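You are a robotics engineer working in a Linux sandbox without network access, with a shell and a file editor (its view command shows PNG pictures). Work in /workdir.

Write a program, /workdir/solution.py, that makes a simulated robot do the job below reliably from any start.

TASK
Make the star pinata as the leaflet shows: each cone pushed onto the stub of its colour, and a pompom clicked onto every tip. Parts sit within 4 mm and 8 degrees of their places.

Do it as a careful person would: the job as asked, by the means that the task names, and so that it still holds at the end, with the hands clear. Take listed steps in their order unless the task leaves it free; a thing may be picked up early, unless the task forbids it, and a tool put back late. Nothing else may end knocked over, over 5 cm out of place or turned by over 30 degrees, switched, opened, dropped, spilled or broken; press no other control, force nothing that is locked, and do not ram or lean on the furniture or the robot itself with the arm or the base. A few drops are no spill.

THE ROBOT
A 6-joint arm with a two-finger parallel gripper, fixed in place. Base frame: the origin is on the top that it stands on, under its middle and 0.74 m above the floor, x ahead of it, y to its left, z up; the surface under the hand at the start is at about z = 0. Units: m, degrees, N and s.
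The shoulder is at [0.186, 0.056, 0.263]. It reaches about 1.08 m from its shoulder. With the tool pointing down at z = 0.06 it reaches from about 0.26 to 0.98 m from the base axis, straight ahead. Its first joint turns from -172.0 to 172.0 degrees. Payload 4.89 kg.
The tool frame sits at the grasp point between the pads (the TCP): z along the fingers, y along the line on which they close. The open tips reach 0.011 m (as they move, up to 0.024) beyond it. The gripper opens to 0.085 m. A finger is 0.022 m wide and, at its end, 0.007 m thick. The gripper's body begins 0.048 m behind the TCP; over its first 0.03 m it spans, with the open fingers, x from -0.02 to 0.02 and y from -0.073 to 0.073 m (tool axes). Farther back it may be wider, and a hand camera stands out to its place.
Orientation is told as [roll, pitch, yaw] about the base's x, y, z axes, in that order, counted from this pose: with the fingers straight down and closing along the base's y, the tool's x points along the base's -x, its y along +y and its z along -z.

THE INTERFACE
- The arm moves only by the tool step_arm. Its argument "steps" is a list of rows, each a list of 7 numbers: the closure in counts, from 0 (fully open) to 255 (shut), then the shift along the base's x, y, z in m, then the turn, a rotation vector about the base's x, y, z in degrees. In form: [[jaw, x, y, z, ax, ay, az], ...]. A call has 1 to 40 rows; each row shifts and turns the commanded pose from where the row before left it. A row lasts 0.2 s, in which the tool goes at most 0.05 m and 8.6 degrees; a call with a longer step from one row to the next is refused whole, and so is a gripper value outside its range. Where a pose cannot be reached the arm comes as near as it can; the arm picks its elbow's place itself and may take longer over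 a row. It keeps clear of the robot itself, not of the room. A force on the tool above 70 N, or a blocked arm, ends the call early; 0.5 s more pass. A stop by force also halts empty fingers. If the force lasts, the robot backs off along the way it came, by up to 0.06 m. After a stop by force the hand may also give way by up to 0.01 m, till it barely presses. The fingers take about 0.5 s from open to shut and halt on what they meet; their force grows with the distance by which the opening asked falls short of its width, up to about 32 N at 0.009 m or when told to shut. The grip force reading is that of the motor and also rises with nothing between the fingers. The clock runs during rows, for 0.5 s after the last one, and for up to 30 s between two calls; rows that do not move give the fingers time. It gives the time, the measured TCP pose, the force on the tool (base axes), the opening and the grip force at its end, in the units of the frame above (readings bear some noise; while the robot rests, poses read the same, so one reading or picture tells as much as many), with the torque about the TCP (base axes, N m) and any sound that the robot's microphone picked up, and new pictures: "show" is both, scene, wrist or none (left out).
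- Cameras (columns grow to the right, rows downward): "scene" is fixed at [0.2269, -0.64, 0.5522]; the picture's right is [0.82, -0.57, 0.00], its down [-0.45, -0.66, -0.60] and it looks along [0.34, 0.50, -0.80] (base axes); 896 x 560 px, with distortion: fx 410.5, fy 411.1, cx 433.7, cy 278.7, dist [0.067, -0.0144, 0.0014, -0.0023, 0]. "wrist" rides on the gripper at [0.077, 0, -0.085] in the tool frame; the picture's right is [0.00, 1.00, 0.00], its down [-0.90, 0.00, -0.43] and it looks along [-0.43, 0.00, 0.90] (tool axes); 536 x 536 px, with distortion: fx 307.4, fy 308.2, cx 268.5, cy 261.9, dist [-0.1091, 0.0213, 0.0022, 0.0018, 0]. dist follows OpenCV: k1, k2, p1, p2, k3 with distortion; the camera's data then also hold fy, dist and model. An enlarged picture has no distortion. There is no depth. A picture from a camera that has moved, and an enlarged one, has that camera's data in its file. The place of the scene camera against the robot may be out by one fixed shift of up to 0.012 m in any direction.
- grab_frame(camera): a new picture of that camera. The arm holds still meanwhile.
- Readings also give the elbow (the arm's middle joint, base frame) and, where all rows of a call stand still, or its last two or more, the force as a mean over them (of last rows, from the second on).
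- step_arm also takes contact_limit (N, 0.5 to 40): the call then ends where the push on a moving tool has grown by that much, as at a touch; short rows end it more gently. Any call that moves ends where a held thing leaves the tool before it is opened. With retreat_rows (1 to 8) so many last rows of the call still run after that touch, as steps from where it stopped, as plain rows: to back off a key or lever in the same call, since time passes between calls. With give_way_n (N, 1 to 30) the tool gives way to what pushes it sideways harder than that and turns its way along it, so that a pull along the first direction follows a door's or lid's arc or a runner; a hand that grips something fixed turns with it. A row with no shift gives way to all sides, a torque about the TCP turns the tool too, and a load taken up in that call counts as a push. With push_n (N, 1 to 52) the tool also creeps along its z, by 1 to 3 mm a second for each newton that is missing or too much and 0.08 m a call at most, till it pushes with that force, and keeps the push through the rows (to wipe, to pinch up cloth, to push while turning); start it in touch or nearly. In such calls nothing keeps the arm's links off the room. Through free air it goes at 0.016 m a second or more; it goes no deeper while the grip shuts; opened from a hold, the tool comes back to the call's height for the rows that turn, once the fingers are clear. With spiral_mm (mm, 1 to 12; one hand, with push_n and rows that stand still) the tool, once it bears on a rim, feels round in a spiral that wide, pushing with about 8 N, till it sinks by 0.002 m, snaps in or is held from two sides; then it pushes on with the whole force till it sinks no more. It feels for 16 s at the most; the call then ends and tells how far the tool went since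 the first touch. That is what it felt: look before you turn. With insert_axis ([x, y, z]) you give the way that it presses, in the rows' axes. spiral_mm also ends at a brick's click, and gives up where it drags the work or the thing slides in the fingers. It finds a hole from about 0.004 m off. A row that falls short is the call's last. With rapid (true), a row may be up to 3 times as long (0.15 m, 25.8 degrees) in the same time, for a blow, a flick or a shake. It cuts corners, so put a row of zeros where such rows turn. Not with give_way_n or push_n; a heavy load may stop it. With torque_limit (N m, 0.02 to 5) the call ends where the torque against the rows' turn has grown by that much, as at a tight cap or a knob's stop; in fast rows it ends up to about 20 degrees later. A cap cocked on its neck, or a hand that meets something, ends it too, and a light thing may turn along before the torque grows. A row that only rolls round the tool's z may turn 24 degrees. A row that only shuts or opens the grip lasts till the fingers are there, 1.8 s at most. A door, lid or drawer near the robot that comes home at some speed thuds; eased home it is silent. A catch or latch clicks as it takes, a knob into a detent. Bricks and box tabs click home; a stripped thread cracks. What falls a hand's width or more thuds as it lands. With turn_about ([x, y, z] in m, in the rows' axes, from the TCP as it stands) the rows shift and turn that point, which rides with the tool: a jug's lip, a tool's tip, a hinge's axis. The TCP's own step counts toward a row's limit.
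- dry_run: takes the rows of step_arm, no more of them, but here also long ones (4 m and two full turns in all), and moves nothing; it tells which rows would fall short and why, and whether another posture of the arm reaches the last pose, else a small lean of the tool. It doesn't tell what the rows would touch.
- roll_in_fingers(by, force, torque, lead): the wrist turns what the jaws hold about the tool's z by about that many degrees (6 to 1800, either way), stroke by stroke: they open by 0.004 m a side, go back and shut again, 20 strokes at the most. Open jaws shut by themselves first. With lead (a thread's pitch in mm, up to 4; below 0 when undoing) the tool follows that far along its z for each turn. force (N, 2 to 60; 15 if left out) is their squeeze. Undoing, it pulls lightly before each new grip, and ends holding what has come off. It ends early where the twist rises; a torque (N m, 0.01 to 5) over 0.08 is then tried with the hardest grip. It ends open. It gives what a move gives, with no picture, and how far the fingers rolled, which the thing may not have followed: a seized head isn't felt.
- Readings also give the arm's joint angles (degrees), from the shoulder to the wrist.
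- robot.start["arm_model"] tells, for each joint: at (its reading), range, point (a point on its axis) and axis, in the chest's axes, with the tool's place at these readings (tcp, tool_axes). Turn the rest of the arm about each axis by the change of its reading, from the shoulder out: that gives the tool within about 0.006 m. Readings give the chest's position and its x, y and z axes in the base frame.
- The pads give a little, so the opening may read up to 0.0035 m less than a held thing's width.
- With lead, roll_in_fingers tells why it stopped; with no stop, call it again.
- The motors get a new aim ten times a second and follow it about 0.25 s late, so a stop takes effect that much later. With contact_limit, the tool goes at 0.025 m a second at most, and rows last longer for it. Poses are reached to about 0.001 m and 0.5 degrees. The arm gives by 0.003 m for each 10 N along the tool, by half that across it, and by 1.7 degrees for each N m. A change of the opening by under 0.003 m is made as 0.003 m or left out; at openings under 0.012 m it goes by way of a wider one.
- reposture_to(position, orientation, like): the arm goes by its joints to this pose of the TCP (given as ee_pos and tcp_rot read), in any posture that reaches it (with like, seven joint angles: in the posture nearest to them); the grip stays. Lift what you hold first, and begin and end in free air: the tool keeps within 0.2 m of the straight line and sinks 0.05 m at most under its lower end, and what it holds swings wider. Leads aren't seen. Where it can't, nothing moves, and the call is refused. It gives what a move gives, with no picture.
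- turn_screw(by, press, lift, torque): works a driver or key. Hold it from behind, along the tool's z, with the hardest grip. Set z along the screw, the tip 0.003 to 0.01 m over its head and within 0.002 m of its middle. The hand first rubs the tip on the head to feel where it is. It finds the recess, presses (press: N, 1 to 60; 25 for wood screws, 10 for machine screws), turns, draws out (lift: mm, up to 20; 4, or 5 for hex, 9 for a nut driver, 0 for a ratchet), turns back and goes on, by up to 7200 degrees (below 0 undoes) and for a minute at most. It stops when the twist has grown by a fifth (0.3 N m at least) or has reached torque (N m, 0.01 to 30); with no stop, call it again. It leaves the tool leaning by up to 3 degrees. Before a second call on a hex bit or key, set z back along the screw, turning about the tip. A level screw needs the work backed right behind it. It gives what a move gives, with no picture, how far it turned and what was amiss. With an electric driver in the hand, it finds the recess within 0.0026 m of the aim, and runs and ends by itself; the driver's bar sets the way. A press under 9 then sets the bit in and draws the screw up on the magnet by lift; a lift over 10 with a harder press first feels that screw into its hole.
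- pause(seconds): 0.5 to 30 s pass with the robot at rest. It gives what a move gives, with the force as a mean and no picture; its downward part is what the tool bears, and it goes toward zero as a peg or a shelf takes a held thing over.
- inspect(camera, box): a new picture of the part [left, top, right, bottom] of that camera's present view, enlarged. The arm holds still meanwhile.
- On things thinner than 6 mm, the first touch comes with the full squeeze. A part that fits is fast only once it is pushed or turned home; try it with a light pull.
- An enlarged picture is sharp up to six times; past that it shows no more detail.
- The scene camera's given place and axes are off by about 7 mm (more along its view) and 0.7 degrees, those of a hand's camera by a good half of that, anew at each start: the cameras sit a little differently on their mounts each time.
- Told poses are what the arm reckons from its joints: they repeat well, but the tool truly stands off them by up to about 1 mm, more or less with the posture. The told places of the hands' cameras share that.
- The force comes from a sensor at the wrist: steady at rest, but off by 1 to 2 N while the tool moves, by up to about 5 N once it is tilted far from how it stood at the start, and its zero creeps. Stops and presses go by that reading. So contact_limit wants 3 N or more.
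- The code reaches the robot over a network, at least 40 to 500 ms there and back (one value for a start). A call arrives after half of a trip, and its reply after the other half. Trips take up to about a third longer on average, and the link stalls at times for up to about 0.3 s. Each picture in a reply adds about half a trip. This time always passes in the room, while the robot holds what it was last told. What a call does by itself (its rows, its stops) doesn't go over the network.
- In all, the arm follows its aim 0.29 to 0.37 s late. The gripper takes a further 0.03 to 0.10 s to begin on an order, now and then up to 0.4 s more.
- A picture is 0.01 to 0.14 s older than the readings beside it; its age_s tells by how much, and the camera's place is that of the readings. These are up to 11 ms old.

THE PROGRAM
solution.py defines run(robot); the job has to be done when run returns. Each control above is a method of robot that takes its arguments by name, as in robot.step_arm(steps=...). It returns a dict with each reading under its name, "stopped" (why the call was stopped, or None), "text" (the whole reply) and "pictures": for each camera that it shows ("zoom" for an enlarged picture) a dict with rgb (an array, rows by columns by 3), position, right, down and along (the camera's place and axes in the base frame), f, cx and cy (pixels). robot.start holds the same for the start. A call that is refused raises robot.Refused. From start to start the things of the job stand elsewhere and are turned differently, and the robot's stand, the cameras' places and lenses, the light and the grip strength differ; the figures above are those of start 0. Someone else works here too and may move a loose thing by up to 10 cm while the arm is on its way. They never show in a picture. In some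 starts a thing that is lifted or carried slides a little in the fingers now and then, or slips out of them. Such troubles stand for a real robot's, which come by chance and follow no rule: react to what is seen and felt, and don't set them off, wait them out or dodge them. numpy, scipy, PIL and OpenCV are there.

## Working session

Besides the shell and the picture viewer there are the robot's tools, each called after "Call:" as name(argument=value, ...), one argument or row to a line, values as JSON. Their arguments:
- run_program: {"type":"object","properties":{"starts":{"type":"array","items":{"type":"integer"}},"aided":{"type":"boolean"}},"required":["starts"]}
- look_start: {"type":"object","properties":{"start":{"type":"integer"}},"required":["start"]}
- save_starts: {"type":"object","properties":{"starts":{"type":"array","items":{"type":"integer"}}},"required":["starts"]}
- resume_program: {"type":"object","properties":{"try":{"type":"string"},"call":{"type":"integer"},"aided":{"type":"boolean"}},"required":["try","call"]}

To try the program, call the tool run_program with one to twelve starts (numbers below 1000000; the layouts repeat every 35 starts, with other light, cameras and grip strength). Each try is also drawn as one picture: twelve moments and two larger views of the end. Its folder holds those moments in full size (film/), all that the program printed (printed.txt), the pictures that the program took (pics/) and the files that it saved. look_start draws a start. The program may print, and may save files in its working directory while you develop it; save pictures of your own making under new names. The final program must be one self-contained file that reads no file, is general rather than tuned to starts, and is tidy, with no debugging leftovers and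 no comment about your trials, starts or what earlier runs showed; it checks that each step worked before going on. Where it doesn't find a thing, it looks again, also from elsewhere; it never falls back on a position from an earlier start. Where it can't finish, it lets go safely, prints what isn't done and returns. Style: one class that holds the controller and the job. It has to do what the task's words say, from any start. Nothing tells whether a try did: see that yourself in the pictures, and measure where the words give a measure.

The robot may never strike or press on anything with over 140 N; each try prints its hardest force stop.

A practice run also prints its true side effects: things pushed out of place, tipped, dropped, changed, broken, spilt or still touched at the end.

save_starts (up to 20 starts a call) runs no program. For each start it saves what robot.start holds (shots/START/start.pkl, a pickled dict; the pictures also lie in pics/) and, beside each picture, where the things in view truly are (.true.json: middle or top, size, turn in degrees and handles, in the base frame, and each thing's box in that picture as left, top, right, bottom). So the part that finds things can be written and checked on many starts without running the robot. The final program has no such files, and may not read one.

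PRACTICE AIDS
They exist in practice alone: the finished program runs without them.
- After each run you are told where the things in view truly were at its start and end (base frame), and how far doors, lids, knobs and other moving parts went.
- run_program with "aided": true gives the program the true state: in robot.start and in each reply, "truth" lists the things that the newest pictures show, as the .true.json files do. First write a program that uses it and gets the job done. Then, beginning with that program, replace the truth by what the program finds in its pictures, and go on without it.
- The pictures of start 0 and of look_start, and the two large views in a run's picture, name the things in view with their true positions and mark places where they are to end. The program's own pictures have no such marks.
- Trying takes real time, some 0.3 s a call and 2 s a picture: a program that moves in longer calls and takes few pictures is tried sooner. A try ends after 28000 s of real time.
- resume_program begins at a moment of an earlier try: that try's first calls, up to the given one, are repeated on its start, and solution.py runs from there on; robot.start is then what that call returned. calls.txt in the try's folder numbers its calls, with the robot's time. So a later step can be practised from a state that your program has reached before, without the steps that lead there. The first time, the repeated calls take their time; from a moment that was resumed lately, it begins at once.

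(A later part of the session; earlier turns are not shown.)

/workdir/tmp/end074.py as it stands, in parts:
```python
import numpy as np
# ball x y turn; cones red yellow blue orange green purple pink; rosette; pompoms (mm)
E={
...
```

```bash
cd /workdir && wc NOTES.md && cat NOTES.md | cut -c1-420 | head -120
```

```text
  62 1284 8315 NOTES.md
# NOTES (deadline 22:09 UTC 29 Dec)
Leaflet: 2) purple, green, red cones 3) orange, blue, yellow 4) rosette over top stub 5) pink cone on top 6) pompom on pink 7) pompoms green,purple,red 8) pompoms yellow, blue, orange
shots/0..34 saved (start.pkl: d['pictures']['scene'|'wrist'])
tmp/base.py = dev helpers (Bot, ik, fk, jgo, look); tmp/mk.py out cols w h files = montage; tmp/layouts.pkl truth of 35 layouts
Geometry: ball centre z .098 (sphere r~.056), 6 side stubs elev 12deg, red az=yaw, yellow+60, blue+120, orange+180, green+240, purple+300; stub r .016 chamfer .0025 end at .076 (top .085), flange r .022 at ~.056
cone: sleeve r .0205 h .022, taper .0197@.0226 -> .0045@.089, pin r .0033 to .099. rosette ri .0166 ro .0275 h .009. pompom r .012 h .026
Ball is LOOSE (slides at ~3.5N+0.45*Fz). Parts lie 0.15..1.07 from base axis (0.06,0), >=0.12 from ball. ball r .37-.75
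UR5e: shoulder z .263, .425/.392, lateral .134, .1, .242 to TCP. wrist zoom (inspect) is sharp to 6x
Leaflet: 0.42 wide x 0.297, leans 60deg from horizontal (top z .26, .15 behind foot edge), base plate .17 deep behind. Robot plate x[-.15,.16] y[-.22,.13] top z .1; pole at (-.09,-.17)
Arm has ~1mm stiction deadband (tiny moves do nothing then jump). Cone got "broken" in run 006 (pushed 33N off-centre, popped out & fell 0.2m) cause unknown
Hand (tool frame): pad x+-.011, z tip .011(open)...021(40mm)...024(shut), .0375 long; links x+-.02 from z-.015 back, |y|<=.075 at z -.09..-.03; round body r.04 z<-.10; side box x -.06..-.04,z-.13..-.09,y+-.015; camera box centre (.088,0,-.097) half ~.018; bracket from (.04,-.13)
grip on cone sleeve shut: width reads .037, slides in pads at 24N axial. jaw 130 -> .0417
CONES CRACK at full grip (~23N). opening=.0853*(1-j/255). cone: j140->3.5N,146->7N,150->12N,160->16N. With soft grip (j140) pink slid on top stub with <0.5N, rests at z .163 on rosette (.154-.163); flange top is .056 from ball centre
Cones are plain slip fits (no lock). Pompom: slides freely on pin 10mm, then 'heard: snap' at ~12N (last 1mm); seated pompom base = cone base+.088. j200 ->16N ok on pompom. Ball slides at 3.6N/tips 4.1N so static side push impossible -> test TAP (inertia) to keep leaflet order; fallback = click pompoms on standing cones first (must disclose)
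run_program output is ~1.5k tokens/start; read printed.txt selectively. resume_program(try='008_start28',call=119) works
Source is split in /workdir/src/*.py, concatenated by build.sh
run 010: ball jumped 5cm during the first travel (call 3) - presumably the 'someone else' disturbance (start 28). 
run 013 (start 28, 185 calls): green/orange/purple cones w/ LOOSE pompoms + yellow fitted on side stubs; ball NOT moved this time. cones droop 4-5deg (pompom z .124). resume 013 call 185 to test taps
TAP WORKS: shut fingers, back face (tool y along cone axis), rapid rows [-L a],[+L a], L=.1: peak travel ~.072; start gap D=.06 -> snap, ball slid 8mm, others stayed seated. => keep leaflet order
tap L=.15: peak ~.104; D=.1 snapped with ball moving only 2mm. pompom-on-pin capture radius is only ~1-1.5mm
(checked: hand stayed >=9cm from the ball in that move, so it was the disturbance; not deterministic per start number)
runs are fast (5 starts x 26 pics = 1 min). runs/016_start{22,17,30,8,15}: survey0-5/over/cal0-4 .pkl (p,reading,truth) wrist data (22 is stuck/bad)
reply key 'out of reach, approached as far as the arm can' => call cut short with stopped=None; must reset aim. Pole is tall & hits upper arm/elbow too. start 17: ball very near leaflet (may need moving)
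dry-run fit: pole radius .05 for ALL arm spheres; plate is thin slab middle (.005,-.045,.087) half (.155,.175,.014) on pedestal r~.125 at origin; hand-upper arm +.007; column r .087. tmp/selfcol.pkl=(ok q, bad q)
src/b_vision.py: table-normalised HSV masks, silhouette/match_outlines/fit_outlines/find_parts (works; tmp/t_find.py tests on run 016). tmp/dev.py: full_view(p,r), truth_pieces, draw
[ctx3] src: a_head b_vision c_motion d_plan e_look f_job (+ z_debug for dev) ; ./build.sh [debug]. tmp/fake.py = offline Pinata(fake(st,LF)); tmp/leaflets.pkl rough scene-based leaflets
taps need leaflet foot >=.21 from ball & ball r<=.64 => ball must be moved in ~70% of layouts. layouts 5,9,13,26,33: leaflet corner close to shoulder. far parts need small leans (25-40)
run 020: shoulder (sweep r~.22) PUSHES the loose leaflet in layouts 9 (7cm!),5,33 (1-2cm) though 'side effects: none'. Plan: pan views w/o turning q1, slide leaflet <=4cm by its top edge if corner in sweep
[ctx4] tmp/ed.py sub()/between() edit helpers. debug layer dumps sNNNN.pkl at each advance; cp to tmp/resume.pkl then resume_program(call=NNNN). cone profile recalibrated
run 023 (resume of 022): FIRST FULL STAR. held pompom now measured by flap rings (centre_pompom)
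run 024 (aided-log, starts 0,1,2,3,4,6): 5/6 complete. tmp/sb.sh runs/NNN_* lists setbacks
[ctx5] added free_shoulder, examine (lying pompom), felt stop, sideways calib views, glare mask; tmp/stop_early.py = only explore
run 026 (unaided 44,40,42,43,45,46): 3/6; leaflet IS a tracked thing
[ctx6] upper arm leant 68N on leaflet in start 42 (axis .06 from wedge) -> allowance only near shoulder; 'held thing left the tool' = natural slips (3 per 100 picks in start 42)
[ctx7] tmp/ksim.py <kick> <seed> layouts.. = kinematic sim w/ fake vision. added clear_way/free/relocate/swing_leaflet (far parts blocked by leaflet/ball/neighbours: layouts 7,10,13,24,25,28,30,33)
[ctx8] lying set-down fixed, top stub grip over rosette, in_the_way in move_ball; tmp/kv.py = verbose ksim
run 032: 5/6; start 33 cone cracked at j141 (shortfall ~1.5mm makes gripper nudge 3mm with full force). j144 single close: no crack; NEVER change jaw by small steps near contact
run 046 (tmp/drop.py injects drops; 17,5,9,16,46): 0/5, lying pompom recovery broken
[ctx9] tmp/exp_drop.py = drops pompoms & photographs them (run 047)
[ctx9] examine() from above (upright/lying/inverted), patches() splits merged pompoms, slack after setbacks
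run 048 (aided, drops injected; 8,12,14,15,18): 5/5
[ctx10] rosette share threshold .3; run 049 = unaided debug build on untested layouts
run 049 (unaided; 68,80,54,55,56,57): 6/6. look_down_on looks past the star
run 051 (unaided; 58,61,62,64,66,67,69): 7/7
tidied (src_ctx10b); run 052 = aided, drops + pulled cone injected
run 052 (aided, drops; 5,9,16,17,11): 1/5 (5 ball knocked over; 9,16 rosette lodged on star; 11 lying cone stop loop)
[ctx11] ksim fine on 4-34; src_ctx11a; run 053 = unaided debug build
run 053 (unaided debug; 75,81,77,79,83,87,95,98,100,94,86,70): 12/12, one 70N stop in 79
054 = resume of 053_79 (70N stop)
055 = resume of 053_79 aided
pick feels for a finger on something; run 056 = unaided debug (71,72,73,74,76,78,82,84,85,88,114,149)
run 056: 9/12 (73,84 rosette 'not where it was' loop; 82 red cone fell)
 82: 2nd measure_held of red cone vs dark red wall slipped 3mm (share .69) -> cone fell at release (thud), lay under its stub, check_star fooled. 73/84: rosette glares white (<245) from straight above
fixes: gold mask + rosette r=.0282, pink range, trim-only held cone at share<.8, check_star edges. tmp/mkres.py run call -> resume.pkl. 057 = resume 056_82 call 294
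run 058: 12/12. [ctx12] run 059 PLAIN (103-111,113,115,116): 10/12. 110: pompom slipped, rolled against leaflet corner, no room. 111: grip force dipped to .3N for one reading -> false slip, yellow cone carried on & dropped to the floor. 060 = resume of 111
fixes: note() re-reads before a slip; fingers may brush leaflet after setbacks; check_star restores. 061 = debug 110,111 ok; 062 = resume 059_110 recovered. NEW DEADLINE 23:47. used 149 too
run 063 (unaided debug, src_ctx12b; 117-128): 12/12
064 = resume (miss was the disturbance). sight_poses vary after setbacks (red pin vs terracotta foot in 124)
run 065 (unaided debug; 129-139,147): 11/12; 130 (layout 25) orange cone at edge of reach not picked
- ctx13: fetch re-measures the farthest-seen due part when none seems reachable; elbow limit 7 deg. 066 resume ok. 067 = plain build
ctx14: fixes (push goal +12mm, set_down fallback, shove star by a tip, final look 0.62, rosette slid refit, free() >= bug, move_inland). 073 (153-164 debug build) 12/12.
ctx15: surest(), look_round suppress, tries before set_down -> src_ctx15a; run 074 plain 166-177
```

```bash
cd /workdir && cat > tmp/slips.py <<'EOF'
import sys,glob,os,re
for d in sorted(glob.glob(f'/workdir/runs/{sys.argv[1]}_*')):
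    c=[l.split() for l in open(d+'/calls.txt')]
    n=[x[3] if len(x)>3 else x[-1] for x in c]
    hits=[c[i][0] for i in range(len(n)-3) if n[i]!='pause' and n[i+1]==n[i+2]=='pause' and n[i+3] in('step_arm',)]
    hits3=[c[i][0] for i in range(len(n)-3) if n[i]==n[i+1]==n[i+2]=='pause']
    log=d+'/log.txt'
    s=len(re.findall('slipped',open(log).read())) if os.path.exists(log) else None
    print(os.path.basename(d),hits,hits3,'logged',s)
EOF
python tmp/slips.py 073; python tmp/slips.py 074
```

```text
073_start153 [] [] logged 0
073_start154 [] [] logged 0
073_start155 [] [] logged 0
073_start156 ['406', '695'] [] logged 2
073_start157 [] [] logged 0
073_start158 [] [] logged 0
073_start159 ['182', '699', '783'] [] logged 3
073_start160 [] [] logged 0
073_start161 [] [] logged 0
073_start162 [] [] logged 0
073_start163 [] [] logged 0
073_start164 [] [] logged 0
074_start166 [] [] logged None
074_start167 [] [] logged None
074_start168 [] [] logged None
074_start169 [] [] logged None
074_start170 [] [] logged None
074_start171 [] [] logged None
074_start172 [] [] logged None
074_start173 [] [] logged None
074_start174 ['321'] [] logged None
074_start175 [] [] logged None
074_start176 [] [] logged None
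074_start177 [] [] logged None
```

Call:
run_program(
  starts=[178,179,180,181,182,183,184,185,186,187,188,200],
)

```text
start 178: the program ran to its end; ended at 2031 s after 1157 calls; force stops 0; side effects: none; picture: runs/075_start178/film.png
truly, at the start (base frame, m): pinata ball middle [0.675, -0.062, 0.092], turned 27.0 degrees; red cone middle [0.53, 0.085, 0.05], turned 155.0 degrees; yellow cone middle [1.015, -0.421, 0.05], turned 90.0 degrees; blue cone middle [0.593, -0.179, 0.05], turned -63.0 degrees; orange cone middle [0.505, -0.213, 0.05], turned -53.0 degrees; green cone middle [0.497, -0.112, 0.05], turned -122.0 degrees; purple cone middle [0.87, -0.445, 0.05], turned -118.0 degrees; pink cone middle [0.404, 0.11, 0.05], turned 152.0 degrees; gold rosette middle [0.911, -0.219, 0.005], turned 0.0 degrees; white pompom middle [0.628, -0.236, 0.013], turned 142.0 degrees; white pompom middle [0.794, -0.217, 0.013], turned 128.0 degrees; white pompom middle [0.831, -0.092, 0.013], turned 174.0 degrees; white pompom middle [0.513, 0.271, 0.013], turned -79.0 degrees; white pompom middle [0.35, -0.135, 0.013], turned -44.0 degrees; white pompom middle [0.449, 0.254, 0.013], turned -34.0 degrees; white pompom middle [0.342, 0.146, 0.013], turned 50.0 degrees
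truly, at the end (base frame, m): pinata ball middle [0.518, -0.046, 0.092], turned 19.0 degrees; red cone middle [0.618, -0.013, 0.117], turned -72.0 degrees; yellow cone middle [0.539, 0.057, 0.117], turned 169.0 degrees; blue cone middle [0.44, 0.025, 0.117], turned 1.0 degrees; orange cone middle [0.418, -0.079, 0.117], turned -60.0 degrees; green cone middle [0.496, -0.149, 0.117], turned 168.0 degrees; purple cone middle [0.597, -0.116, 0.117], turned -118.0 degrees; pink cone middle [0.518, -0.046, 0.213], turned 134.0 degrees; gold rosette middle [0.518, -0.045, 0.159], turned -6.0 degrees; white pompom middle [0.485, -0.199, 0.124], turned -149.0 degrees; white pompom middle [0.55, 0.108, 0.124], turned -14.0 degrees; white pompom middle [0.635, -0.15, 0.124], turned 48.0 degrees; white pompom middle [0.518, -0.046, 0.264], turned 161.0 degrees; white pompom middle [0.369, -0.096, 0.123], turned -55.0 degrees; white pompom middle [0.667, 0.002, 0.123], turned -89.0 degrees; white pompom middle [0.402, 0.06, 0.124], turned 43.0 degrees

start 179: the program ran to its end; ended at 2011 s after 1119 calls; force stops 0; side effects: none; picture: runs/075_start179/film.png
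truly, at the start (base frame, m): pinata ball middle [0.338, -0.456, 0.092], turned 3.0 degrees; red cone middle [0.473, -0.533, 0.05], turned 146.0 degrees; yellow cone middle [0.341, -0.717, 0.05], turned -121.0 degrees; blue cone middle [0.401, -0.307, 0.05], turned 18.0 degrees; orange cone middle [0.431, -0.765, 0.05], turned -61.0 degrees; green cone middle [0.486, -0.259, 0.05], turned -109.0 degrees; purple cone middle [0.325, -0.921, 0.05], turned -100.0 degrees; pink cone middle [0.515, -0.344, 0.05], turned 5.0 degrees; gold rosette middle [0.178, -0.731, 0.005], turned -89.0 degrees; white pompom middle [0.295, -0.596, 0.013], turned -174.0 degrees; white pompom middle [0.517, -0.606, 0.013], turned -109.0 degrees; white pompom middle [0.414, -0.594, 0.013], turned -65.0 degrees; white pompom middle [0.513, -0.201, 0.013], turned -56.0 degrees; white pompom middle [0.571, -0.295, 0.013], turned 72.0 degrees; white pompom middle [0.217, -0.34, 0.013], turned 128.0 degrees; white pompom middle [0.183, -0.518, 0.013], turned 84.0 degrees
truly, at the end (base frame, m): pinata ball middle [0.386, -0.521, 0.092], turned 28.0 degrees; red cone middle [0.478, -0.471, 0.117], turned -58.0 degrees; yellow cone middle [0.388, -0.416, 0.117], turned -23.0 degrees; blue cone middle [0.296, -0.465, 0.117], turned -124.0 degrees; orange cone middle [0.293, -0.572, 0.117], turned 118.0 degrees; green cone middle [0.382, -0.627, 0.117], turned -89.0 degrees; purple cone middle [0.476, -0.576, 0.117], turned 54.0 degrees; pink cone middle [0.385, -0.521, 0.213], turned 0.0 degrees; gold rosette middle [0.385, -0.521, 0.159], turned -62.0 degrees; white pompom middle [0.52, -0.602, 0.124], turned 58.0 degrees; white pompom middle [0.385, -0.521, 0.264], turned -103.0 degrees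; white pompom middle [0.524, -0.447, 0.123], turned 135.0 degrees; white pompom middle [0.253, -0.438, 0.124], turned -120.0 degrees; white pompom middle [0.38, -0.678, 0.123], turned 174.0 degrees; white pompom middle [0.249, -0.597, 0.124], turned 133.0 degrees; white pompom middle [0.389, -0.365, 0.124], turned 54.0 degrees

start 180: the program ran to its end; ended at 1521 s after 1068 calls; force stops 0; side effects: none; picture: runs/075_start180/film.png
truly, at the start (base frame, m): pinata ball middle [0.509, -0.278, 0.092], turned 1.0 degrees; red cone middle [0.696, -0.375, 0.05], turned -133.0 degrees; yellow cone middle [0.178, -0.318, 0.05], turned 144.0 degrees; blue cone middle [0.896, -0.427, 0.05], turned -102.0 degrees; orange cone middle [0.603, -0.45, 0.05], turned -83.0 degrees; green cone middle [0.901, -0.331, 0.05], turned -9.0 degrees; purple cone middle [0.38, -0.409, 0.05], turned -166.0 degrees; pink cone middle [0.439, -0.161, 0.05], turned -31.0 degrees; gold rosette middle [0.326, -0.332, 0.005], turned 94.0 degrees; white pompom middle [0.359, -0.255, 0.013], turned 164.0 degrees; white pompom middle [0.264, -0.41, 0.013], turned 153.0 degrees; white pompom middle [0.343, -0.138, 0.013], turned -161.0 degrees; white pompom middle [0.644, -0.14, 0.013], turned 115.0 degrees; white pompom middle [0.818, -0.282, 0.013], turned -63.0 degrees; white pompom middle [0.636, -0.365, 0.013], turned -21.0 degrees; white pompom middle [0.548, -0.093, 0.013], turned -87.0 degrees
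truly, at the end (base frame, m): pinata ball middle [0.507, -0.276, 0.092], turned 3.0 degrees; red cone middle [0.612, -0.27, 0.117], turned -5.0 degrees; yellow cone middle [0.555, -0.181, 0.117], turned 149.0 degrees; blue cone middle [0.45, -0.187, 0.117], turned 18.0 degrees; orange cone middle [0.402, -0.282, 0.117], turned 88.0 degrees; green cone middle [0.46, -0.37, 0.117], turned -31.0 degrees; purple cone middle [0.564, -0.364, 0.117], turned 37.0 degrees; pink cone middle [0.507, -0.275, 0.213], turned 29.0 degrees; gold rosette middle [0.507, -0.275, 0.159], turned 110.0 degrees; white pompom middle [0.422, -0.144, 0.123], turned -144.0 degrees; white pompom middle [0.664, -0.268, 0.123], turned 79.0 degrees; white pompom middle [0.577, -0.135, 0.124], turned -49.0 degrees; white pompom middle [0.351, -0.285, 0.124], turned 91.0 degrees; white pompom middle [0.437, -0.416, 0.124], turned 139.0 degrees; white pompom middle [0.592, -0.408, 0.123], turned 43.0 degrees; white pompom middle [0.507, -0.275, 0.264], turned -98.0 degrees

start 181: the program ran to its end; ended at 1762 s after 1033 calls; force stops 0; side effects: none; picture: runs/075_start181/film.png
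truly, at the start (base frame, m): pinata ball middle [0.452, -0.23, 0.092], turned 69.0 degrees; red cone middle [0.866, -0.503, 0.05], turned 76.0 degrees; yellow cone middle [0.512, -0.372, 0.05], turned -45.0 degrees; blue cone middle [0.648, -0.278, 0.05], turned 85.0 degrees; orange cone middle [0.23, -0.287, 0.05], turned -118.0 degrees; green cone middle [0.821, -0.36, 0.05], turned 127.0 degrees; purple cone middle [0.334, -0.414, 0.05], turned 98.0 degrees; pink cone middle [1.021, -0.33, 0.05], turned 81.0 degrees; gold rosette middle [0.232, -0.387, 0.005], turned 139.0 degrees; white pompom middle [0.105, -0.501, 0.013], turned 33.0 degrees; white pompom middle [0.313, -0.152, 0.013], turned 8.0 degrees; white pompom middle [0.577, -0.465, 0.013], turned -154.0 degrees; white pompom middle [0.682, -0.456, 0.013], turned 108.0 degrees; white pompom middle [0.846, -0.439, 0.013], turned -49.0 degrees; white pompom middle [0.934, -0.257, 0.013], turned -99.0 degrees; white pompom middle [0.633, -0.389, 0.013], turned -174.0 degrees
truly, at the end (base frame, m): pinata ball middle [0.454, -0.28, 0.092], turned 54.0 degrees; red cone middle [0.516, -0.194, 0.117], turned 136.0 degrees; yellow cone middle [0.411, -0.184, 0.117], turned 16.0 degrees; blue cone middle [0.35, -0.269, 0.117], turned 96.0 degrees; orange cone middle [0.392, -0.364, 0.117], turned -36.0 degrees; green cone middle [0.497, -0.376, 0.117], turned -163.0 degrees; purple cone middle [0.559, -0.29, 0.117], turned 79.0 degrees; pink cone middle [0.454, -0.279, 0.213], turned 76.0 degrees; gold rosette middle [0.454, -0.279, 0.159], turned 174.0 degrees; white pompom middle [0.299, -0.264, 0.123], turned 90.0 degrees; white pompom middle [0.39, -0.137, 0.124], turned 30.0 degrees; white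 pompom middle [0.518, -0.422, 0.124], turned 86.0 degrees; white pompom middle [0.61, -0.294, 0.124], turned 82.0 degrees; white pompom middle [0.454, -0.279, 0.264], turned -66.0 degrees; white pompom middle [0.361, -0.405, 0.124], turned 147.0 degrees; white pompom middle [0.546, -0.153, 0.125], turned 169.0 degrees

start 182: the program ran to its end; ended at 2210 s after 1411 calls; force stops 0; side effects: none; picture: runs/075_start182/film.png
truly, at the start (base frame, m): pinata ball middle [0.644, -0.414, 0.092], turned -173.0 degrees; red cone middle [0.874, -0.407, 0.05], turned 58.0 degrees; yellow cone middle [0.5, -0.3, 0.05], turned -96.0 degrees; blue cone middle [1.011, -0.299, 0.05], turned 137.0 degrees; orange cone middle [0.444, -0.386, 0.05], turned 40.0 degrees; green cone middle [0.971, -0.383, 0.05], turned 23.0 degrees; purple cone middle [0.362, -0.261, 0.05], turned -22.0 degrees; pink cone middle [0.792, -0.392, 0.05], turned 78.0 degrees; gold rosette middle [0.254, -0.525, 0.005], turned -141.0 degrees; white pompom middle [0.264, -0.254, 0.013], turned -126.0 degrees; white pompom middle [0.335, -0.454, 0.013], turned 105.0 degrees; white pompom middle [0.107, -0.308, 0.013], turned 2.0 degrees; white pompom middle [0.761, -0.286, 0.013], turned -64.0 degrees; white pompom middle [0.808, -0.494, 0.013], turned 60.0 degrees; white pompom middle [0.99, -0.479, 0.013], turned -31.0 degrees; white pompom middle [0.839, -0.223, 0.013], turned 51.0 degrees
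truly, at the end (base frame, m): pinata ball middle [0.404, -0.337, 0.092], turned 167.0 degrees; red cone middle [0.302, -0.313, 0.117], turned -110.0 degrees; yellow cone middle [0.333, -0.414, 0.117], turned -74.0 degrees; blue cone middle [0.435, -0.438, 0.117], turned -175.0 degrees; orange cone middle [0.507, -0.361, 0.117], turned 117.0 degrees; green cone middle [0.476, -0.26, 0.117], turned -43.0 degrees; purple cone middle [0.374, -0.236, 0.117], turned 21.0 degrees; pink cone middle [0.404, -0.337, 0.213], turned 107.0 degrees; gold rosette middle [0.404, -0.337, 0.159], turned -122.0 degrees; white pompom middle [0.51, -0.221, 0.124], turned -75.0 degrees; white pompom middle [0.404, -0.337, 0.264], turned 114.0 degrees; white pompom middle [0.298, -0.452, 0.125], turned 136.0 degrees; white pompom middle [0.557, -0.372, 0.124], turned -99.0 degrees; white pompom middle [0.36, -0.187, 0.124], turned -173.0 degrees; white pompom middle [0.45, -0.487, 0.123], turned 25.0 degrees; white pompom middle [0.252, -0.302, 0.125], turned 76.0 degrees

start 183: the program ran to its end; ended at 1569 s after 1053 calls; force stops 0; side effects: none; picture: runs/075_start183/film.png
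truly, at the start (base frame, m): pinata ball middle [0.548, -0.27, 0.092], turned -4.0 degrees; red cone middle [1.046, -0.188, 0.05], turned 152.0 degrees; yellow cone middle [0.287, -0.247, 0.05], turned -69.0 degrees; blue cone middle [0.769, -0.051, 0.05], turned -81.0 degrees; orange cone middle [0.382, -0.201, 0.05], turned -106.0 degrees; green cone middle [0.94, -0.386, 0.05], turned -58.0 degrees; purple cone middle [0.513, -0.133, 0.05], turned -127.0 degrees; pink cone middle [0.784, -0.316, 0.05], turned -5.0 degrees; gold rosette middle [0.42, -0.405, 0.005], turned 19.0 degrees; white pompom middle [0.252, -0.428, 0.013], turned -91.0 degrees; white pompom middle [0.274, -0.338, 0.013], turned -97.0 degrees; white pompom middle [0.291, -0.177, 0.013], turned -100.0 degrees; white pompom middle [0.678, -0.168, 0.013], turned 168.0 degrees; white pompom middle [0.829, -0.224, 0.013], turned -82.0 degrees; white pompom middle [0.685, -0.359, 0.013], turned -112.0 degrees; white pompom middle [0.954, 0.001, 0.013], turned 95.0 degrees
truly, at the end (base frame, m): pinata ball middle [0.558, -0.222, 0.092], turned 2.0 degrees; red cone middle [0.663, -0.219, 0.117], turned 98.0 degrees; yellow cone middle [0.607, -0.129, 0.117], turned -32.0 degrees; blue cone middle [0.502, -0.133, 0.117], turned -114.0 degrees; orange cone middle [0.452, -0.226, 0.117], turned 8.0 degrees; green cone middle [0.508, -0.315, 0.117], turned 148.0 degrees; purple cone middle [0.615, -0.311, 0.117], turned 17.0 degrees; pink cone middle [0.558, -0.222, 0.213], turned -20.0 degrees; gold rosette middle [0.557, -0.222, 0.159], turned 38.0 degrees; white pompom middle [0.631, -0.083, 0.123], turned 152.0 degrees; white pompom middle [0.483, -0.36, 0.124], turned -28.0 degrees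; white pompom middle [0.401, -0.227, 0.123], turned -80.0 degrees; white pompom middle [0.714, -0.217, 0.124], turned -87.0 degrees; white pompom middle [0.643, -0.354, 0.124], turned 171.0 degrees; white pompom middle [0.558, -0.222, 0.264], turned -113.0 degrees; white pompom middle [0.475, -0.089, 0.124], turned -152.0 degrees

start 184: the program ran to its end; ended at 1598 s after 1021 calls; force stops 0; side effects: none; picture: runs/075_start184/film.png
truly, at the start (base frame, m): pinata ball middle [0.534, -0.27, 0.092], turned -176.0 degrees; red cone middle [0.476, -0.476, 0.05], turned -122.0 degrees; yellow cone middle [0.363, -0.213, 0.05], turned -33.0 degrees; blue cone middle [0.744, -0.364, 0.05], turned -5.0 degrees; orange cone middle [0.228, -0.479, 0.05], turned -47.0 degrees; green cone middle [0.668, -0.388, 0.05], turned -25.0 degrees; purple cone middle [0.245, -0.321, 0.05], turned 158.0 degrees; pink cone middle [0.521, -0.395, 0.05], turned -136.0 degrees; gold rosette middle [0.257, -0.249, 0.005], turned -94.0 degrees; white pompom middle [0.351, -0.48, 0.013], turned 63.0 degrees; white pompom middle [0.392, -0.297, 0.013], turned 158.0 degrees; white pompom middle [0.153, -0.402, 0.013], turned 102.0 degrees; white pompom middle [0.6, -0.132, 0.013], turned -35.0 degrees; white pompom middle [0.872, -0.42, 0.013], turned -88.0 degrees; white pompom middle [0.774, -0.144, 0.013], turned -30.0 degrees; white pompom middle [0.649, -0.2, 0.013], turned 56.0 degrees
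truly, at the end (base frame, m): pinata ball middle [0.533, -0.27, 0.092], turned -166.0 degrees; red cone middle [0.431, -0.294, 0.117], turned 62.0 degrees; yellow cone middle [0.504, -0.371, 0.117], turned 167.0 degrees; blue cone middle [0.606, -0.346, 0.117], turned -124.0 degrees; orange cone middle [0.636, -0.245, 0.117], turned -80.0 degrees; green cone middle [0.563, -0.168, 0.117], turned -16.0 degrees; purple cone middle [0.461, -0.193, 0.117], turned -147.0 degrees; pink cone middle [0.534, -0.27, 0.213], turned -116.0 degrees; gold rosette middle [0.534, -0.27, 0.159], turned -54.0 degrees; white pompom middle [0.534, -0.27, 0.264], turned 93.0 degrees; white pompom middle [0.381, -0.306, 0.124], turned -79.0 degrees; white pompom middle [0.577, -0.119, 0.123], turned -8.0 degrees; white pompom middle [0.641, -0.383, 0.123], turned 74.0 degrees; white pompom middle [0.686, -0.233, 0.123], turned -94.0 degrees; white pompom middle [0.491, -0.42, 0.125], turned -14.0 degrees; white pompom middle [0.426, -0.155, 0.124], turned 21.0 degrees

start 185: the program ran to its end; ended at 1726 s after 1183 calls; force stops 0; side effects: none; picture: runs/075_start185/film.png
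truly, at the start (base frame, m): pinata ball middle [0.767, -0.249, 0.092], turned -164.0 degrees; red cone middle [1.055, -0.17, 0.05], turned 78.0 degrees; yellow cone middle [0.477, -0.183, 0.05], turned 144.0 degrees; blue cone middle [0.585, -0.262, 0.05], turned 4.0 degrees; orange cone middle [0.284, -0.493, 0.05], turned -40.0 degrees; green cone middle [0.604, -0.176, 0.05], turned -143.0 degrees; purple cone middle [0.257, -0.228, 0.05], turned 73.0 degrees; pink cone middle [1.053, -0.318, 0.05], turned -34.0 degrees; gold rosette middle [0.309, -0.396, 0.005], turned -51.0 degrees; white pompom middle [0.566, -0.413, 0.013], turned 55.0 degrees; white pompom middle [0.093, -0.428, 0.013], turned -176.0 degrees; white pompom middle [0.509, -0.448, 0.013], turned 49.0 degrees; white pompom middle [0.669, -0.403, 0.013], turned 139.0 degrees; white pompom middle [0.629, -0.512, 0.013], turned -28.0 degrees; white pompom middle [0.958, -0.375, 0.013], turned 137.0 degrees; white pompom middle [0.75, -0.371, 0.013], turned -21.0 degrees
truly, at the end (base frame, m): pinata ball middle [0.599, -0.311, 0.092], turned -174.0 degrees; red cone middle [0.494, -0.321, 0.117], turned -95.0 degrees; yellow cone middle [0.557, -0.408, 0.117], turned -20.0 degrees; blue cone middle [0.66, -0.397, 0.117], turned -130.0 degrees; orange cone middle [0.703, -0.301, 0.117], turned -83.0 degrees; green cone middle [0.641, -0.215, 0.117], turned 151.0 degrees; purple cone middle [0.536, -0.227, 0.117], turned 47.0 degrees; pink cone middle [0.599, -0.312, 0.213], turned 29.0 degrees; gold rosette middle [0.6, -0.312, 0.159], turned -20.0 degrees; white pompom middle [0.69, -0.439, 0.124], turned 32.0 degrees; white pompom middle [0.443, -0.325, 0.123], turned -84.0 degrees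; white pompom middle [0.661, -0.168, 0.124], turned 149.0 degrees; white pompom middle [0.755, -0.297, 0.125], turned 88.0 degrees; white pompom middle [0.599, -0.312, 0.264], turned -16.0 degrees; white pompom middle [0.505, -0.186, 0.123], turned -143.0 degrees; white pompom middle [0.537, -0.455, 0.124], turned -20.0 degrees

start 186: the program ran to its end; ended at 1803 s after 1110 calls; force stops 0; side effects: none; picture: runs/075_start186/film.png
truly, at the start (base frame, m): pinata ball middle [0.327, -0.604, 0.092], turned -47.0 degrees; red cone middle [0.119, -0.294, 0.05], turned -21.0 degrees; yellow cone middle [0.496, -0.9, 0.05], turned 54.0 degrees; blue cone middle [0.325, -0.085, 0.05], turned 101.0 degrees; orange cone middle [0.307, -0.757, 0.05], turned 148.0 degrees; green cone middle [0.226, -0.388, 0.05], turned 24.0 degrees; purple cone middle [0.349, -0.873, 0.05], turned 33.0 degrees; pink cone middle [0.321, -0.337, 0.05], turned 92.0 degrees; gold rosette middle [0.25, -0.858, 0.005], turned -85.0 degrees; white pompom middle [0.265, -0.967, 0.013], turned -70.0 degrees; white pompom middle [0.531, -0.429, 0.013], turned 147.0 degrees; white pompom middle [0.477, -0.656, 0.013], turned -119.0 degrees; white pompom middle [0.408, -0.466, 0.013], turned 65.0 degrees; white pompom middle [0.332, -0.427, 0.013], turned -169.0 degrees; white pompom middle [0.447, -0.4, 0.013], turned -28.0 degrees; white pompom middle [0.462, -0.325, 0.013], turned -41.0 degrees
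truly, at the end (base frame, m): pinata ball middle [0.368, -0.555, 0.092], turned -36.0 degrees; red cone middle [0.452, -0.618, 0.117], turned 71.0 degrees; yellow cone middle [0.464, -0.513, 0.117], turned 111.0 degrees; blue cone middle [0.379, -0.45, 0.117], turned 85.0 degrees; orange cone middle [0.283, -0.493, 0.117], turned 62.0 degrees; green cone middle [0.271, -0.598, 0.117], turned 114.0 degrees; purple cone middle [0.356, -0.66, 0.117], turned 86.0 degrees; pink cone middle [0.368, -0.555, 0.213], turned 103.0 degrees; gold rosette middle [0.368, -0.555, 0.159], turned -72.0 degrees; white pompom middle [0.242, -0.462, 0.124], turned -124.0 degrees; white pompom middle [0.351, -0.711, 0.123], turned -176.0 degrees; white pompom middle [0.368, -0.555, 0.264], turned -128.0 degrees; white pompom middle [0.385, -0.399, 0.123], turned -58.0 degrees; white pompom middle [0.511, -0.492, 0.125], turned 155.0 degrees; white pompom middle [0.224, -0.618, 0.123], turned -60.0 degrees; white pompom middle [0.493, -0.649, 0.124], turned 57.0 degrees

start 187: the program ran to its end; ended at 1553 s after 1034 calls; force stops 0; side effects: none; picture: runs/075_start187/film.png
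truly, at the start (base frame, m): pinata ball middle [0.559, -0.486, 0.092], turned 105.0 degrees; red cone middle [0.881, -0.514, 0.05], turned 137.0 degrees; yellow cone middle [0.429, -0.289, 0.05], turned -112.0 degrees; blue cone middle [0.969, -0.396, 0.05], turned 149.0 degrees; orange cone middle [0.366, -0.479, 0.05], turned 178.0 degrees; green cone middle [0.695, -0.34, 0.05], turned 35.0 degrees; purple cone middle [0.136, -0.296, 0.05], turned 29.0 degrees; pink cone middle [0.776, -0.423, 0.05], turned -77.0 degrees; gold rosette middle [0.341, -0.177, 0.005], turned 92.0 degrees; white pompom middle [0.262, -0.451, 0.013], turned -60.0 degrees; white pompom middle [0.358, -0.299, 0.013], turned 26.0 degrees; white pompom middle [0.087, -0.407, 0.013], turned 170.0 degrees; white pompom middle [0.412, -0.354, 0.013], turned 70.0 degrees; white pompom middle [0.602, -0.217, 0.013], turned -2.0 degrees; white pompom middle [0.702, -0.258, 0.013], turned 38.0 degrees; white pompom middle [0.655, -0.206, 0.013], turned 78.0 degrees
truly, at the end (base frame, m): pinata ball middle [0.582, -0.368, 0.092], turned 115.0 degrees; red cone middle [0.536, -0.273, 0.117], turned -152.0 degrees; yellow cone middle [0.477, -0.359, 0.117], turned 38.0 degrees; blue cone middle [0.523, -0.455, 0.117], turned -31.0 degrees; orange cone middle [0.627, -0.463, 0.117], turned 3.0 degrees; green cone middle [0.687, -0.377, 0.117], turned -145.0 degrees; purple cone middle [0.641, -0.281, 0.117], turned -34.0 degrees; pink cone middle [0.582, -0.368, 0.213], turned -89.0 degrees; gold rosette middle [0.582, -0.369, 0.159], turned 100.0 degrees; white pompom middle [0.514, -0.227, 0.125], turned 17.0 degrees; white pompom middle [0.426, -0.353, 0.124], turned 137.0 degrees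; white pompom middle [0.494, -0.498, 0.124], turned -53.0 degrees; white pompom middle [0.649, -0.509, 0.125], turned -20.0 degrees; white pompom middle [0.738, -0.383, 0.124], turned 92.0 degrees; white pompom middle [0.582, -0.368, 0.264], turned 17.0 degrees; white pompom middle [0.669, -0.238, 0.124], turned -34.0 degrees

start 188: the program ran to its end; ended at 1775 s after 1184 calls; force stops 0; side effects: none; picture: runs/075_start188/film.png
truly, at the start (base frame, m): pinata ball middle [0.547, -0.31, 0.092], turned 97.0 degrees; red cone middle [0.751, -0.103, 0.05], turned -14.0 degrees; yellow cone middle [0.411, -0.363, 0.05], turned 100.0 degrees; blue cone middle [0.903, -0.407, 0.05], turned -61.0 degrees; orange cone middle [0.384, -0.198, 0.05], turned -109.0 degrees; green cone middle [0.726, -0.501, 0.05], turned 59.0 degrees; purple cone middle [0.483, -0.454, 0.05], turned -79.0 degrees; pink cone middle [0.728, -0.397, 0.05], turned -178.0 degrees; gold rosette middle [0.093, -0.425, 0.005], turned 104.0 degrees; white pompom middle [0.189, -0.486, 0.013], turned 11.0 degrees; white pompom middle [0.237, -0.232, 0.013], turned -93.0 degrees; white pompom middle [0.518, -0.531, 0.013], turned -47.0 degrees; white pompom middle [0.956, -0.285, 0.013], turned -164.0 degrees; white pompom middle [0.791, -0.493, 0.013], turned 114.0 degrees; white pompom middle [0.658, -0.261, 0.013], turned -172.0 degrees; white pompom middle [0.79, -0.395, 0.013], turned -89.0 degrees
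truly, at the end (base frame, m): pinata ball middle [0.558, -0.303, 0.092], turned 117.0 degrees; red cone middle [0.51, -0.209, 0.117], turned -141.0 degrees; yellow cone middle [0.453, -0.298, 0.117], turned 127.0 degrees; blue cone middle [0.501, -0.391, 0.117], turned 151.0 degrees; orange cone middle [0.606, -0.396, 0.117], turned 170.0 degrees; green cone middle [0.664, -0.308, 0.117], turned 74.0 degrees; purple cone middle [0.615, -0.214, 0.117], turned -34.0 degrees; pink cone middle [0.558, -0.303, 0.213], turned -178.0 degrees; gold rosette middle [0.558, -0.303, 0.159], turned 125.0 degrees; white pompom middle [0.558, -0.303, 0.264], turned 52.0 degrees; white pompom middle [0.486, -0.164, 0.123], turned -15.0 degrees; white pompom middle [0.643, -0.171, 0.124], turned -11.0 degrees; white pompom middle [0.629, -0.442, 0.125], turned -161.0 degrees; white pompom middle [0.715, -0.31, 0.123], turned 83.0 degrees; white pompom middle [0.402, -0.297, 0.124], turned 102.0 degrees; white pompom middle [0.474, -0.435, 0.123], turned 140.0 degrees

start 200: the program ran to its end; ended at 1943 s after 1120 calls; force stops 0; side effects: none; picture: runs/075_start200/film.png
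truly, at the start (base frame, m): pinata ball middle [0.557, -0.142, 0.092], turned -55.0 degrees; red cone middle [0.276, -0.063, 0.05], turned 112.0 degrees; yellow cone middle [0.767, -0.262, 0.05], turned 71.0 degrees; blue cone middle [0.393, -0.015, 0.05], turned -35.0 degrees; orange cone middle [1.036, -0.431, 0.05], turned -124.0 degrees; green cone middle [0.305, 0.198, 0.05], turned 179.0 degrees; purple cone middle [0.692, -0.354, 0.05], turned 52.0 degrees; pink cone middle [0.341, -0.19, 0.05], turned -162.0 degrees; gold rosette middle [0.963, -0.239, 0.005], turned -168.0 degrees; white pompom middle [0.837, -0.517, 0.013], turned 141.0 degrees; white pompom middle [0.878, -0.281, 0.013], turned 61.0 degrees; white pompom middle [0.887, -0.366, 0.013], turned 65.0 degrees; white pompom middle [0.475, 0.076, 0.013], turned -46.0 degrees; white pompom middle [0.429, -0.085, 0.013], turned -114.0 degrees; white pompom middle [0.641, -0.038, 0.013], turned 94.0 degrees; white pompom middle [0.42, 0.173, 0.013], turned -59.0 degrees
truly, at the end (base frame, m): pinata ball middle [0.581, -0.126, 0.092], turned -33.0 degrees; red cone middle [0.67, -0.182, 0.117], turned -138.0 degrees; yellow cone middle [0.674, -0.077, 0.117], turned -76.0 degrees; blue cone middle [0.586, -0.021, 0.117], turned 173.0 degrees; orange cone middle [0.492, -0.07, 0.117], turned 57.0 degrees; green cone middle [0.487, -0.175, 0.117], turned 129.0 degrees; purple cone middle [0.577, -0.232, 0.117], turned 178.0 degrees; pink cone middle [0.581, -0.126, 0.213], turned -130.0 degrees; gold rosette middle [0.58, -0.126, 0.159], turned -177.0 degrees; white pompom middle [0.59, 0.03, 0.123], turned -9.0 degrees; white pompom middle [0.581, -0.126, 0.264], turned 62.0 degrees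; white pompom middle [0.448, -0.043, 0.123], turned 72.0 degrees; white pompom middle [0.576, -0.283, 0.123], turned -24.0 degrees; white pompom middle [0.719, -0.053, 0.124], turned -76.0 degrees; white pompom middle [0.441, -0.199, 0.123], turned 107.0 degrees; white pompom middle [0.714, -0.209, 0.123], turned 66.0 degrees
```

```bash
cd /workdir && for d in runs/075_*; do echo -n "$(cat $d/printed.txt | wc -c) "; done; echo; python tmp/slips.py 075; python - <<'EOF'
import re
s=open('/workdir/tmp/end074.py').read()
new='''E={
178:"518 -46 19|618 -13 117,539 57 117,440 25 117,418 -79 117,496 -149 117,597 -116 117,518 -46 213|518 -45 159|485 -199 124,550 108 124,635 -150 124,518 -46 264,369 -96 123,667 2 123,402 60 124",
179:"386 -521 28|478 -471 117,388 -416 117,296 -465 117,293 -572 117,382 -627 117,476 -576 117,385 -521 213|385 -521 159|520 -602 124,385 -521 264,524 -447 123,253 -438 124,380 -678 123,249 -597 124,389 -365 124",
180:"507 -276 3|612 -270 117,555 -181 117,450 -187 117,402 -282 117,460 -370 117,564 -364 117,507 -275 213|507 -275 159|422 -144 123,664 -268 123,577 -135 124,351 -285 124,437 -416 124,592 -408 123,507 -275 264",
181:"454 -280 54|516 -194 117,411 -184 117,350 -269 117,392 -364 117,497 -376 117,559 -290 117,454 -279 213|454 -279 159|299 -264 123,390 -137 124,518 -422 124,610 -294 124,454 -279 264,361 -405 124,546 -153 125",
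182:"404 -337 167|302 -313 117,333 -414 117,435 -438 117,507 -361 117,476 -260 117,374 -236 117,404 -337 213|404 -337 159|510 -221 124,404 -337 264,298 -452 125,557 -372 124,360 -187 124,450 -487 123,252 -302 125",
183:"558 -222 2|663 -219 117,607 -129 117,502 -133 117,452 -226 117,508 -315 117,615 -311 117,558 -222 213|557 -222 159|631 -83 123,483 -360 124,401 -227 123,714 -217 124,643 -354 124,558 -222 264,475 -89 124",
184:"533 -270 -166|431 -294 117,504 -371 117,606 -346 117,636 -245 117,563 -168 117,461 -193 117,534 -270 213|534 -270 159|534 -270 264,381 -306 124,577 -119 123,641 -383 123,686 -233 123,491 -420 125,426 -155 124",
185:"599 -311 -174|494 -321 117,557 -408 117,660 -397 117,703 -301 117,641 -215 117,536 -227 117,599 -312 213|600 -312 159|690 -439 124,443 -325 123,661 -168 124,755 -297 125,599 -312 264,505 -186 123,537 -455 124",
186:"368 -555 -36|452 -618 117,464 -513 117,379 -450 117,283 -493 117,271 -598 117,356 -660 117,368 -555 213|368 -555 159|242 -462 124,351 -711 123,368 -555 264,385 -399 123,511 -492 125,224 -618 123,493 -649 124",
187:"582 -368 115|536 -273 117,477 -359 117,523 -455 117,627 -463 117,687 -377 117,641 -281 117,582 -368 213|582 -369 159|514 -227 125,426 -353 124,494 -498 124,649 -509 125,738 -383 124,582 -368 264,669 -238 124",
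188:"558 -303 117|510 -209 117,453 -298 117,501 -391 117,606 -396 117,664 -308 117,615 -214 117,558 -303 213|558 -303 159|558 -303 264,486 -164 123,643 -171 124,629 -442 125,715 -310 123,402 -297 124,474 -435 123",
200:"581 -126 -33|670 -182 117,674 -77 117,586 -21 117,492 -70 117,487 -175 117,577 -232 117,581 -126 213|580 -126 159|590 30 123,581 -126 264,448 -43 123,576 -283 123,719 -53 124,441 -199 123,714 -209 123"}
'''
exec('import numpy as np\n'+new+s[s.index('def arr'):])
EOF
md5sum solution.py runs/075_start200/solution.py runs/074_start166/solution.py
grep -nE "open\(|pickle|truth|print\(|import |start [0-9]|run [0-9]|debug|TODO|trial" solution.py
```

```text
0 0 0 0 0 0 0 0 0 0 0 0 
075_start178 [] [] logged None
075_start179 [] [] logged None
075_start180 ['258'] [] logged None
075_start181 [] [] logged None
075_start182 [] [] logged None
075_start183 [] [] logged None
075_start184 ['927'] [] logged None
075_start185 [] [] logged None
075_start186 [] [] logged None
075_start187 [] [] logged None
075_start188 [] [] logged None
075_start200 ['846'] [] logged None
178 cone r 105.1..105.6 bearing err max 1.3 cone->pompom 51.5..52.6 tilt 4.2..5.5 top [  0.   0. 213.] [  0.   1. 159.] [  0.   0. 264.] 6
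179 cone r 104.7..106.1 bearing err max 0.9 cone->pompom 51.1..52.2 tilt 4.2..5.5 top [ -1.   0. 213.] [ -1.   0. 159.] [ -1.   0. 264.] 6
180 cone r 104.8..106.4 bearing err max 0.4 cone->pompom 51.5..52.5 tilt 4.2..5.5 top [  0.   1. 213.] [  0.   1. 159.] [  0.   1. 264.] 6
181 cone r 104.4..106.0 bearing err max 0.6 cone->pompom 51.0..52.0 tilt 3.1..5.3 top [  0.   1. 213.] [  0.   1. 159.] [  0.   1. 264.] 6
182 cone r 104.7..105.8 bearing err max 0.5 cone->pompom 51.4..52.3 tilt 3.2..5.3 top [  0.   0. 213.] [  0.   0. 159.] [  0.   0. 264.] 6
183 cone r 105.0..106.1 bearing err max 0.6 cone->pompom 51.4..52.2 tilt 4.2..5.4 top [  0.   0. 213.] [ -1.   0. 159.] [  0.   0. 264.] 6
184 cone r 104.8..106.3 bearing err max 0.9 cone->pompom 51.3..52.1 tilt 3.2..5.3 top [  1.   0. 213.] [  1.   0. 159.] [  1.   0. 264.] 6
185 cone r 104.5..105.7 bearing err max 0.9 cone->pompom 51.5..52.8 tilt 3.5..5.4 top [  0.  -1. 213.] [  1.  -1. 159.] [  0.  -1. 264.] 6
186 cone r 104.8..106.1 bearing err max 0.9 cone->pompom 51.4..52.1 tilt 3.2..5.4 top [  0.   0. 213.] [  0.   0. 159.] [  0.   0. 264.] 6
187 cone r 105.1..105.6 bearing err max 0.9 cone->pompom 51.6..52.3 tilt 3.1..4.6 top [  0.   0. 213.] [  0.  -1. 159.] [  0.   0. 264.] 6
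188 cone r 104.7..106.1 bearing err max 0.4 cone->pompom 51.4..52.0 tilt 3.2..5.5 top [  0.   0. 213.] [  0.   0. 159.] [  0.   0. 264.] 6
200 cone r 105.1..106.1 bearing err max 0.8 cone->pompom 51.4..52.2 tilt 4.2..5.6 top [  0.   0. 213.] [ -1.   0. 159.] [  0.   0. 264.] 6
1e075ec32944c9097a25bbb733a69e81  solution.py
1e075ec32944c9097a25bbb733a69e81  runs/075_start200/solution.py
1e075ec32944c9097a25bbb733a69e81  runs/074_start166/solution.py
7:from collections import Counter
8:from contextlib import suppress
9:from types import SimpleNamespace as Record
11:import cv2
12:import numpy as np
13:from scipy.spatial import cKDTree
14:from scipy.spatial.transform import Rotation
2029:            print("Not done: these cones do not sit fully home:", ", ".join(proud))
2108:        print(f"Not finished, as {reason}. Not done: {', '.join(undone) or 'the last check'}.")
```

View /workdir/runs/075_start182/film.png

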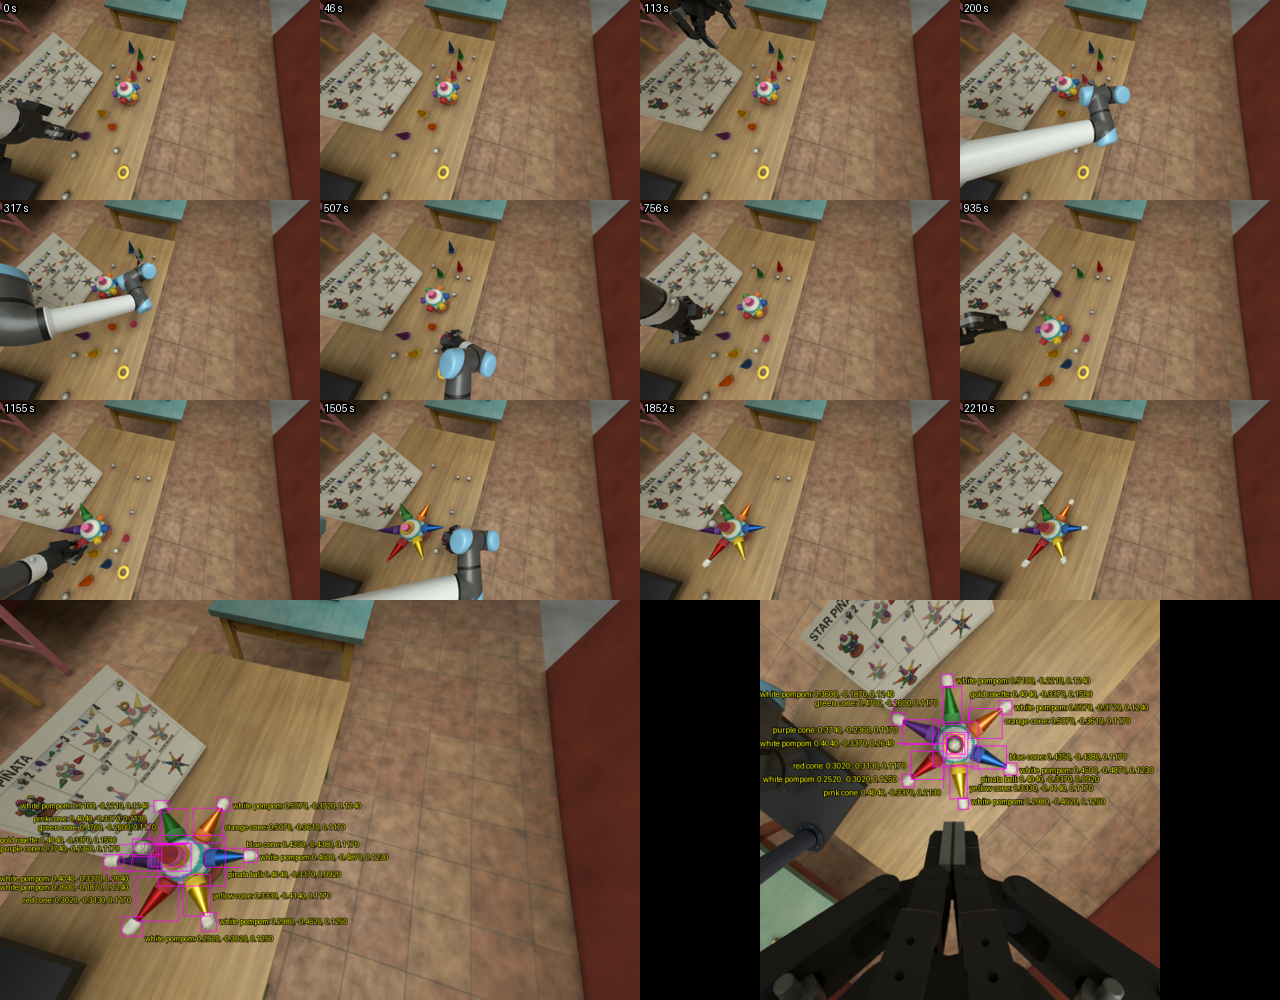

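```bash
cd /workdir && python - <<'EOF'
import glob,os
from PIL import Image, ImageDraw
cases=[('074_start174',321),('075_start180',258),('075_start184',927),('075_start200',846)]
W=400; out=Image.new('RGB',(W*4,W*2))
for i,(d,c) in enumerate(cases):
    calls=[l.split() for l in open(f'runs/{d}/calls.txt')]
    shots=[int(x[0]) for x in calls if x[3] in('grab_frame','inspect')]
    pics=sorted((p for p in glob.glob(f'runs/{d}/pics/*.png')+glob.glob(f'runs/{d}/pics/*.jpg') if not os.path.basename(p).startswith('000_')),key=lambda p:int(os.path.basename(p).split('_')[0]))
    k=next(j for j,s in enumerate(shots) if s>c)
    print(d,len(shots),len(pics),shots[k-1],shots[k],[os.path.basename(p) for p in pics[k-1:k+1]])
    for r,p in enumerate(pics[k-1:k+1]):
        im=Image.open(p).convert('RGB').resize((W,W)); ImageDraw.Draw(im).text((5,5),d+(' before',' after')[r],fill='yellow'); out.paste(im,(i*W,r*W))
out.save('tmp/slips_final.png')
EOF
```

```text
074_start174 201 201 320 326 ['363_zoom.png', '369_wrist.png']
075_start180 188 188 257 263 ['294_zoom.png', '300_wrist.png']
075_start184 178 178 926 932 ['989_zoom.png', '995_wrist.png']
075_start200 183 183 845 851 ['904_zoom.png', '910_wrist.png']
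```

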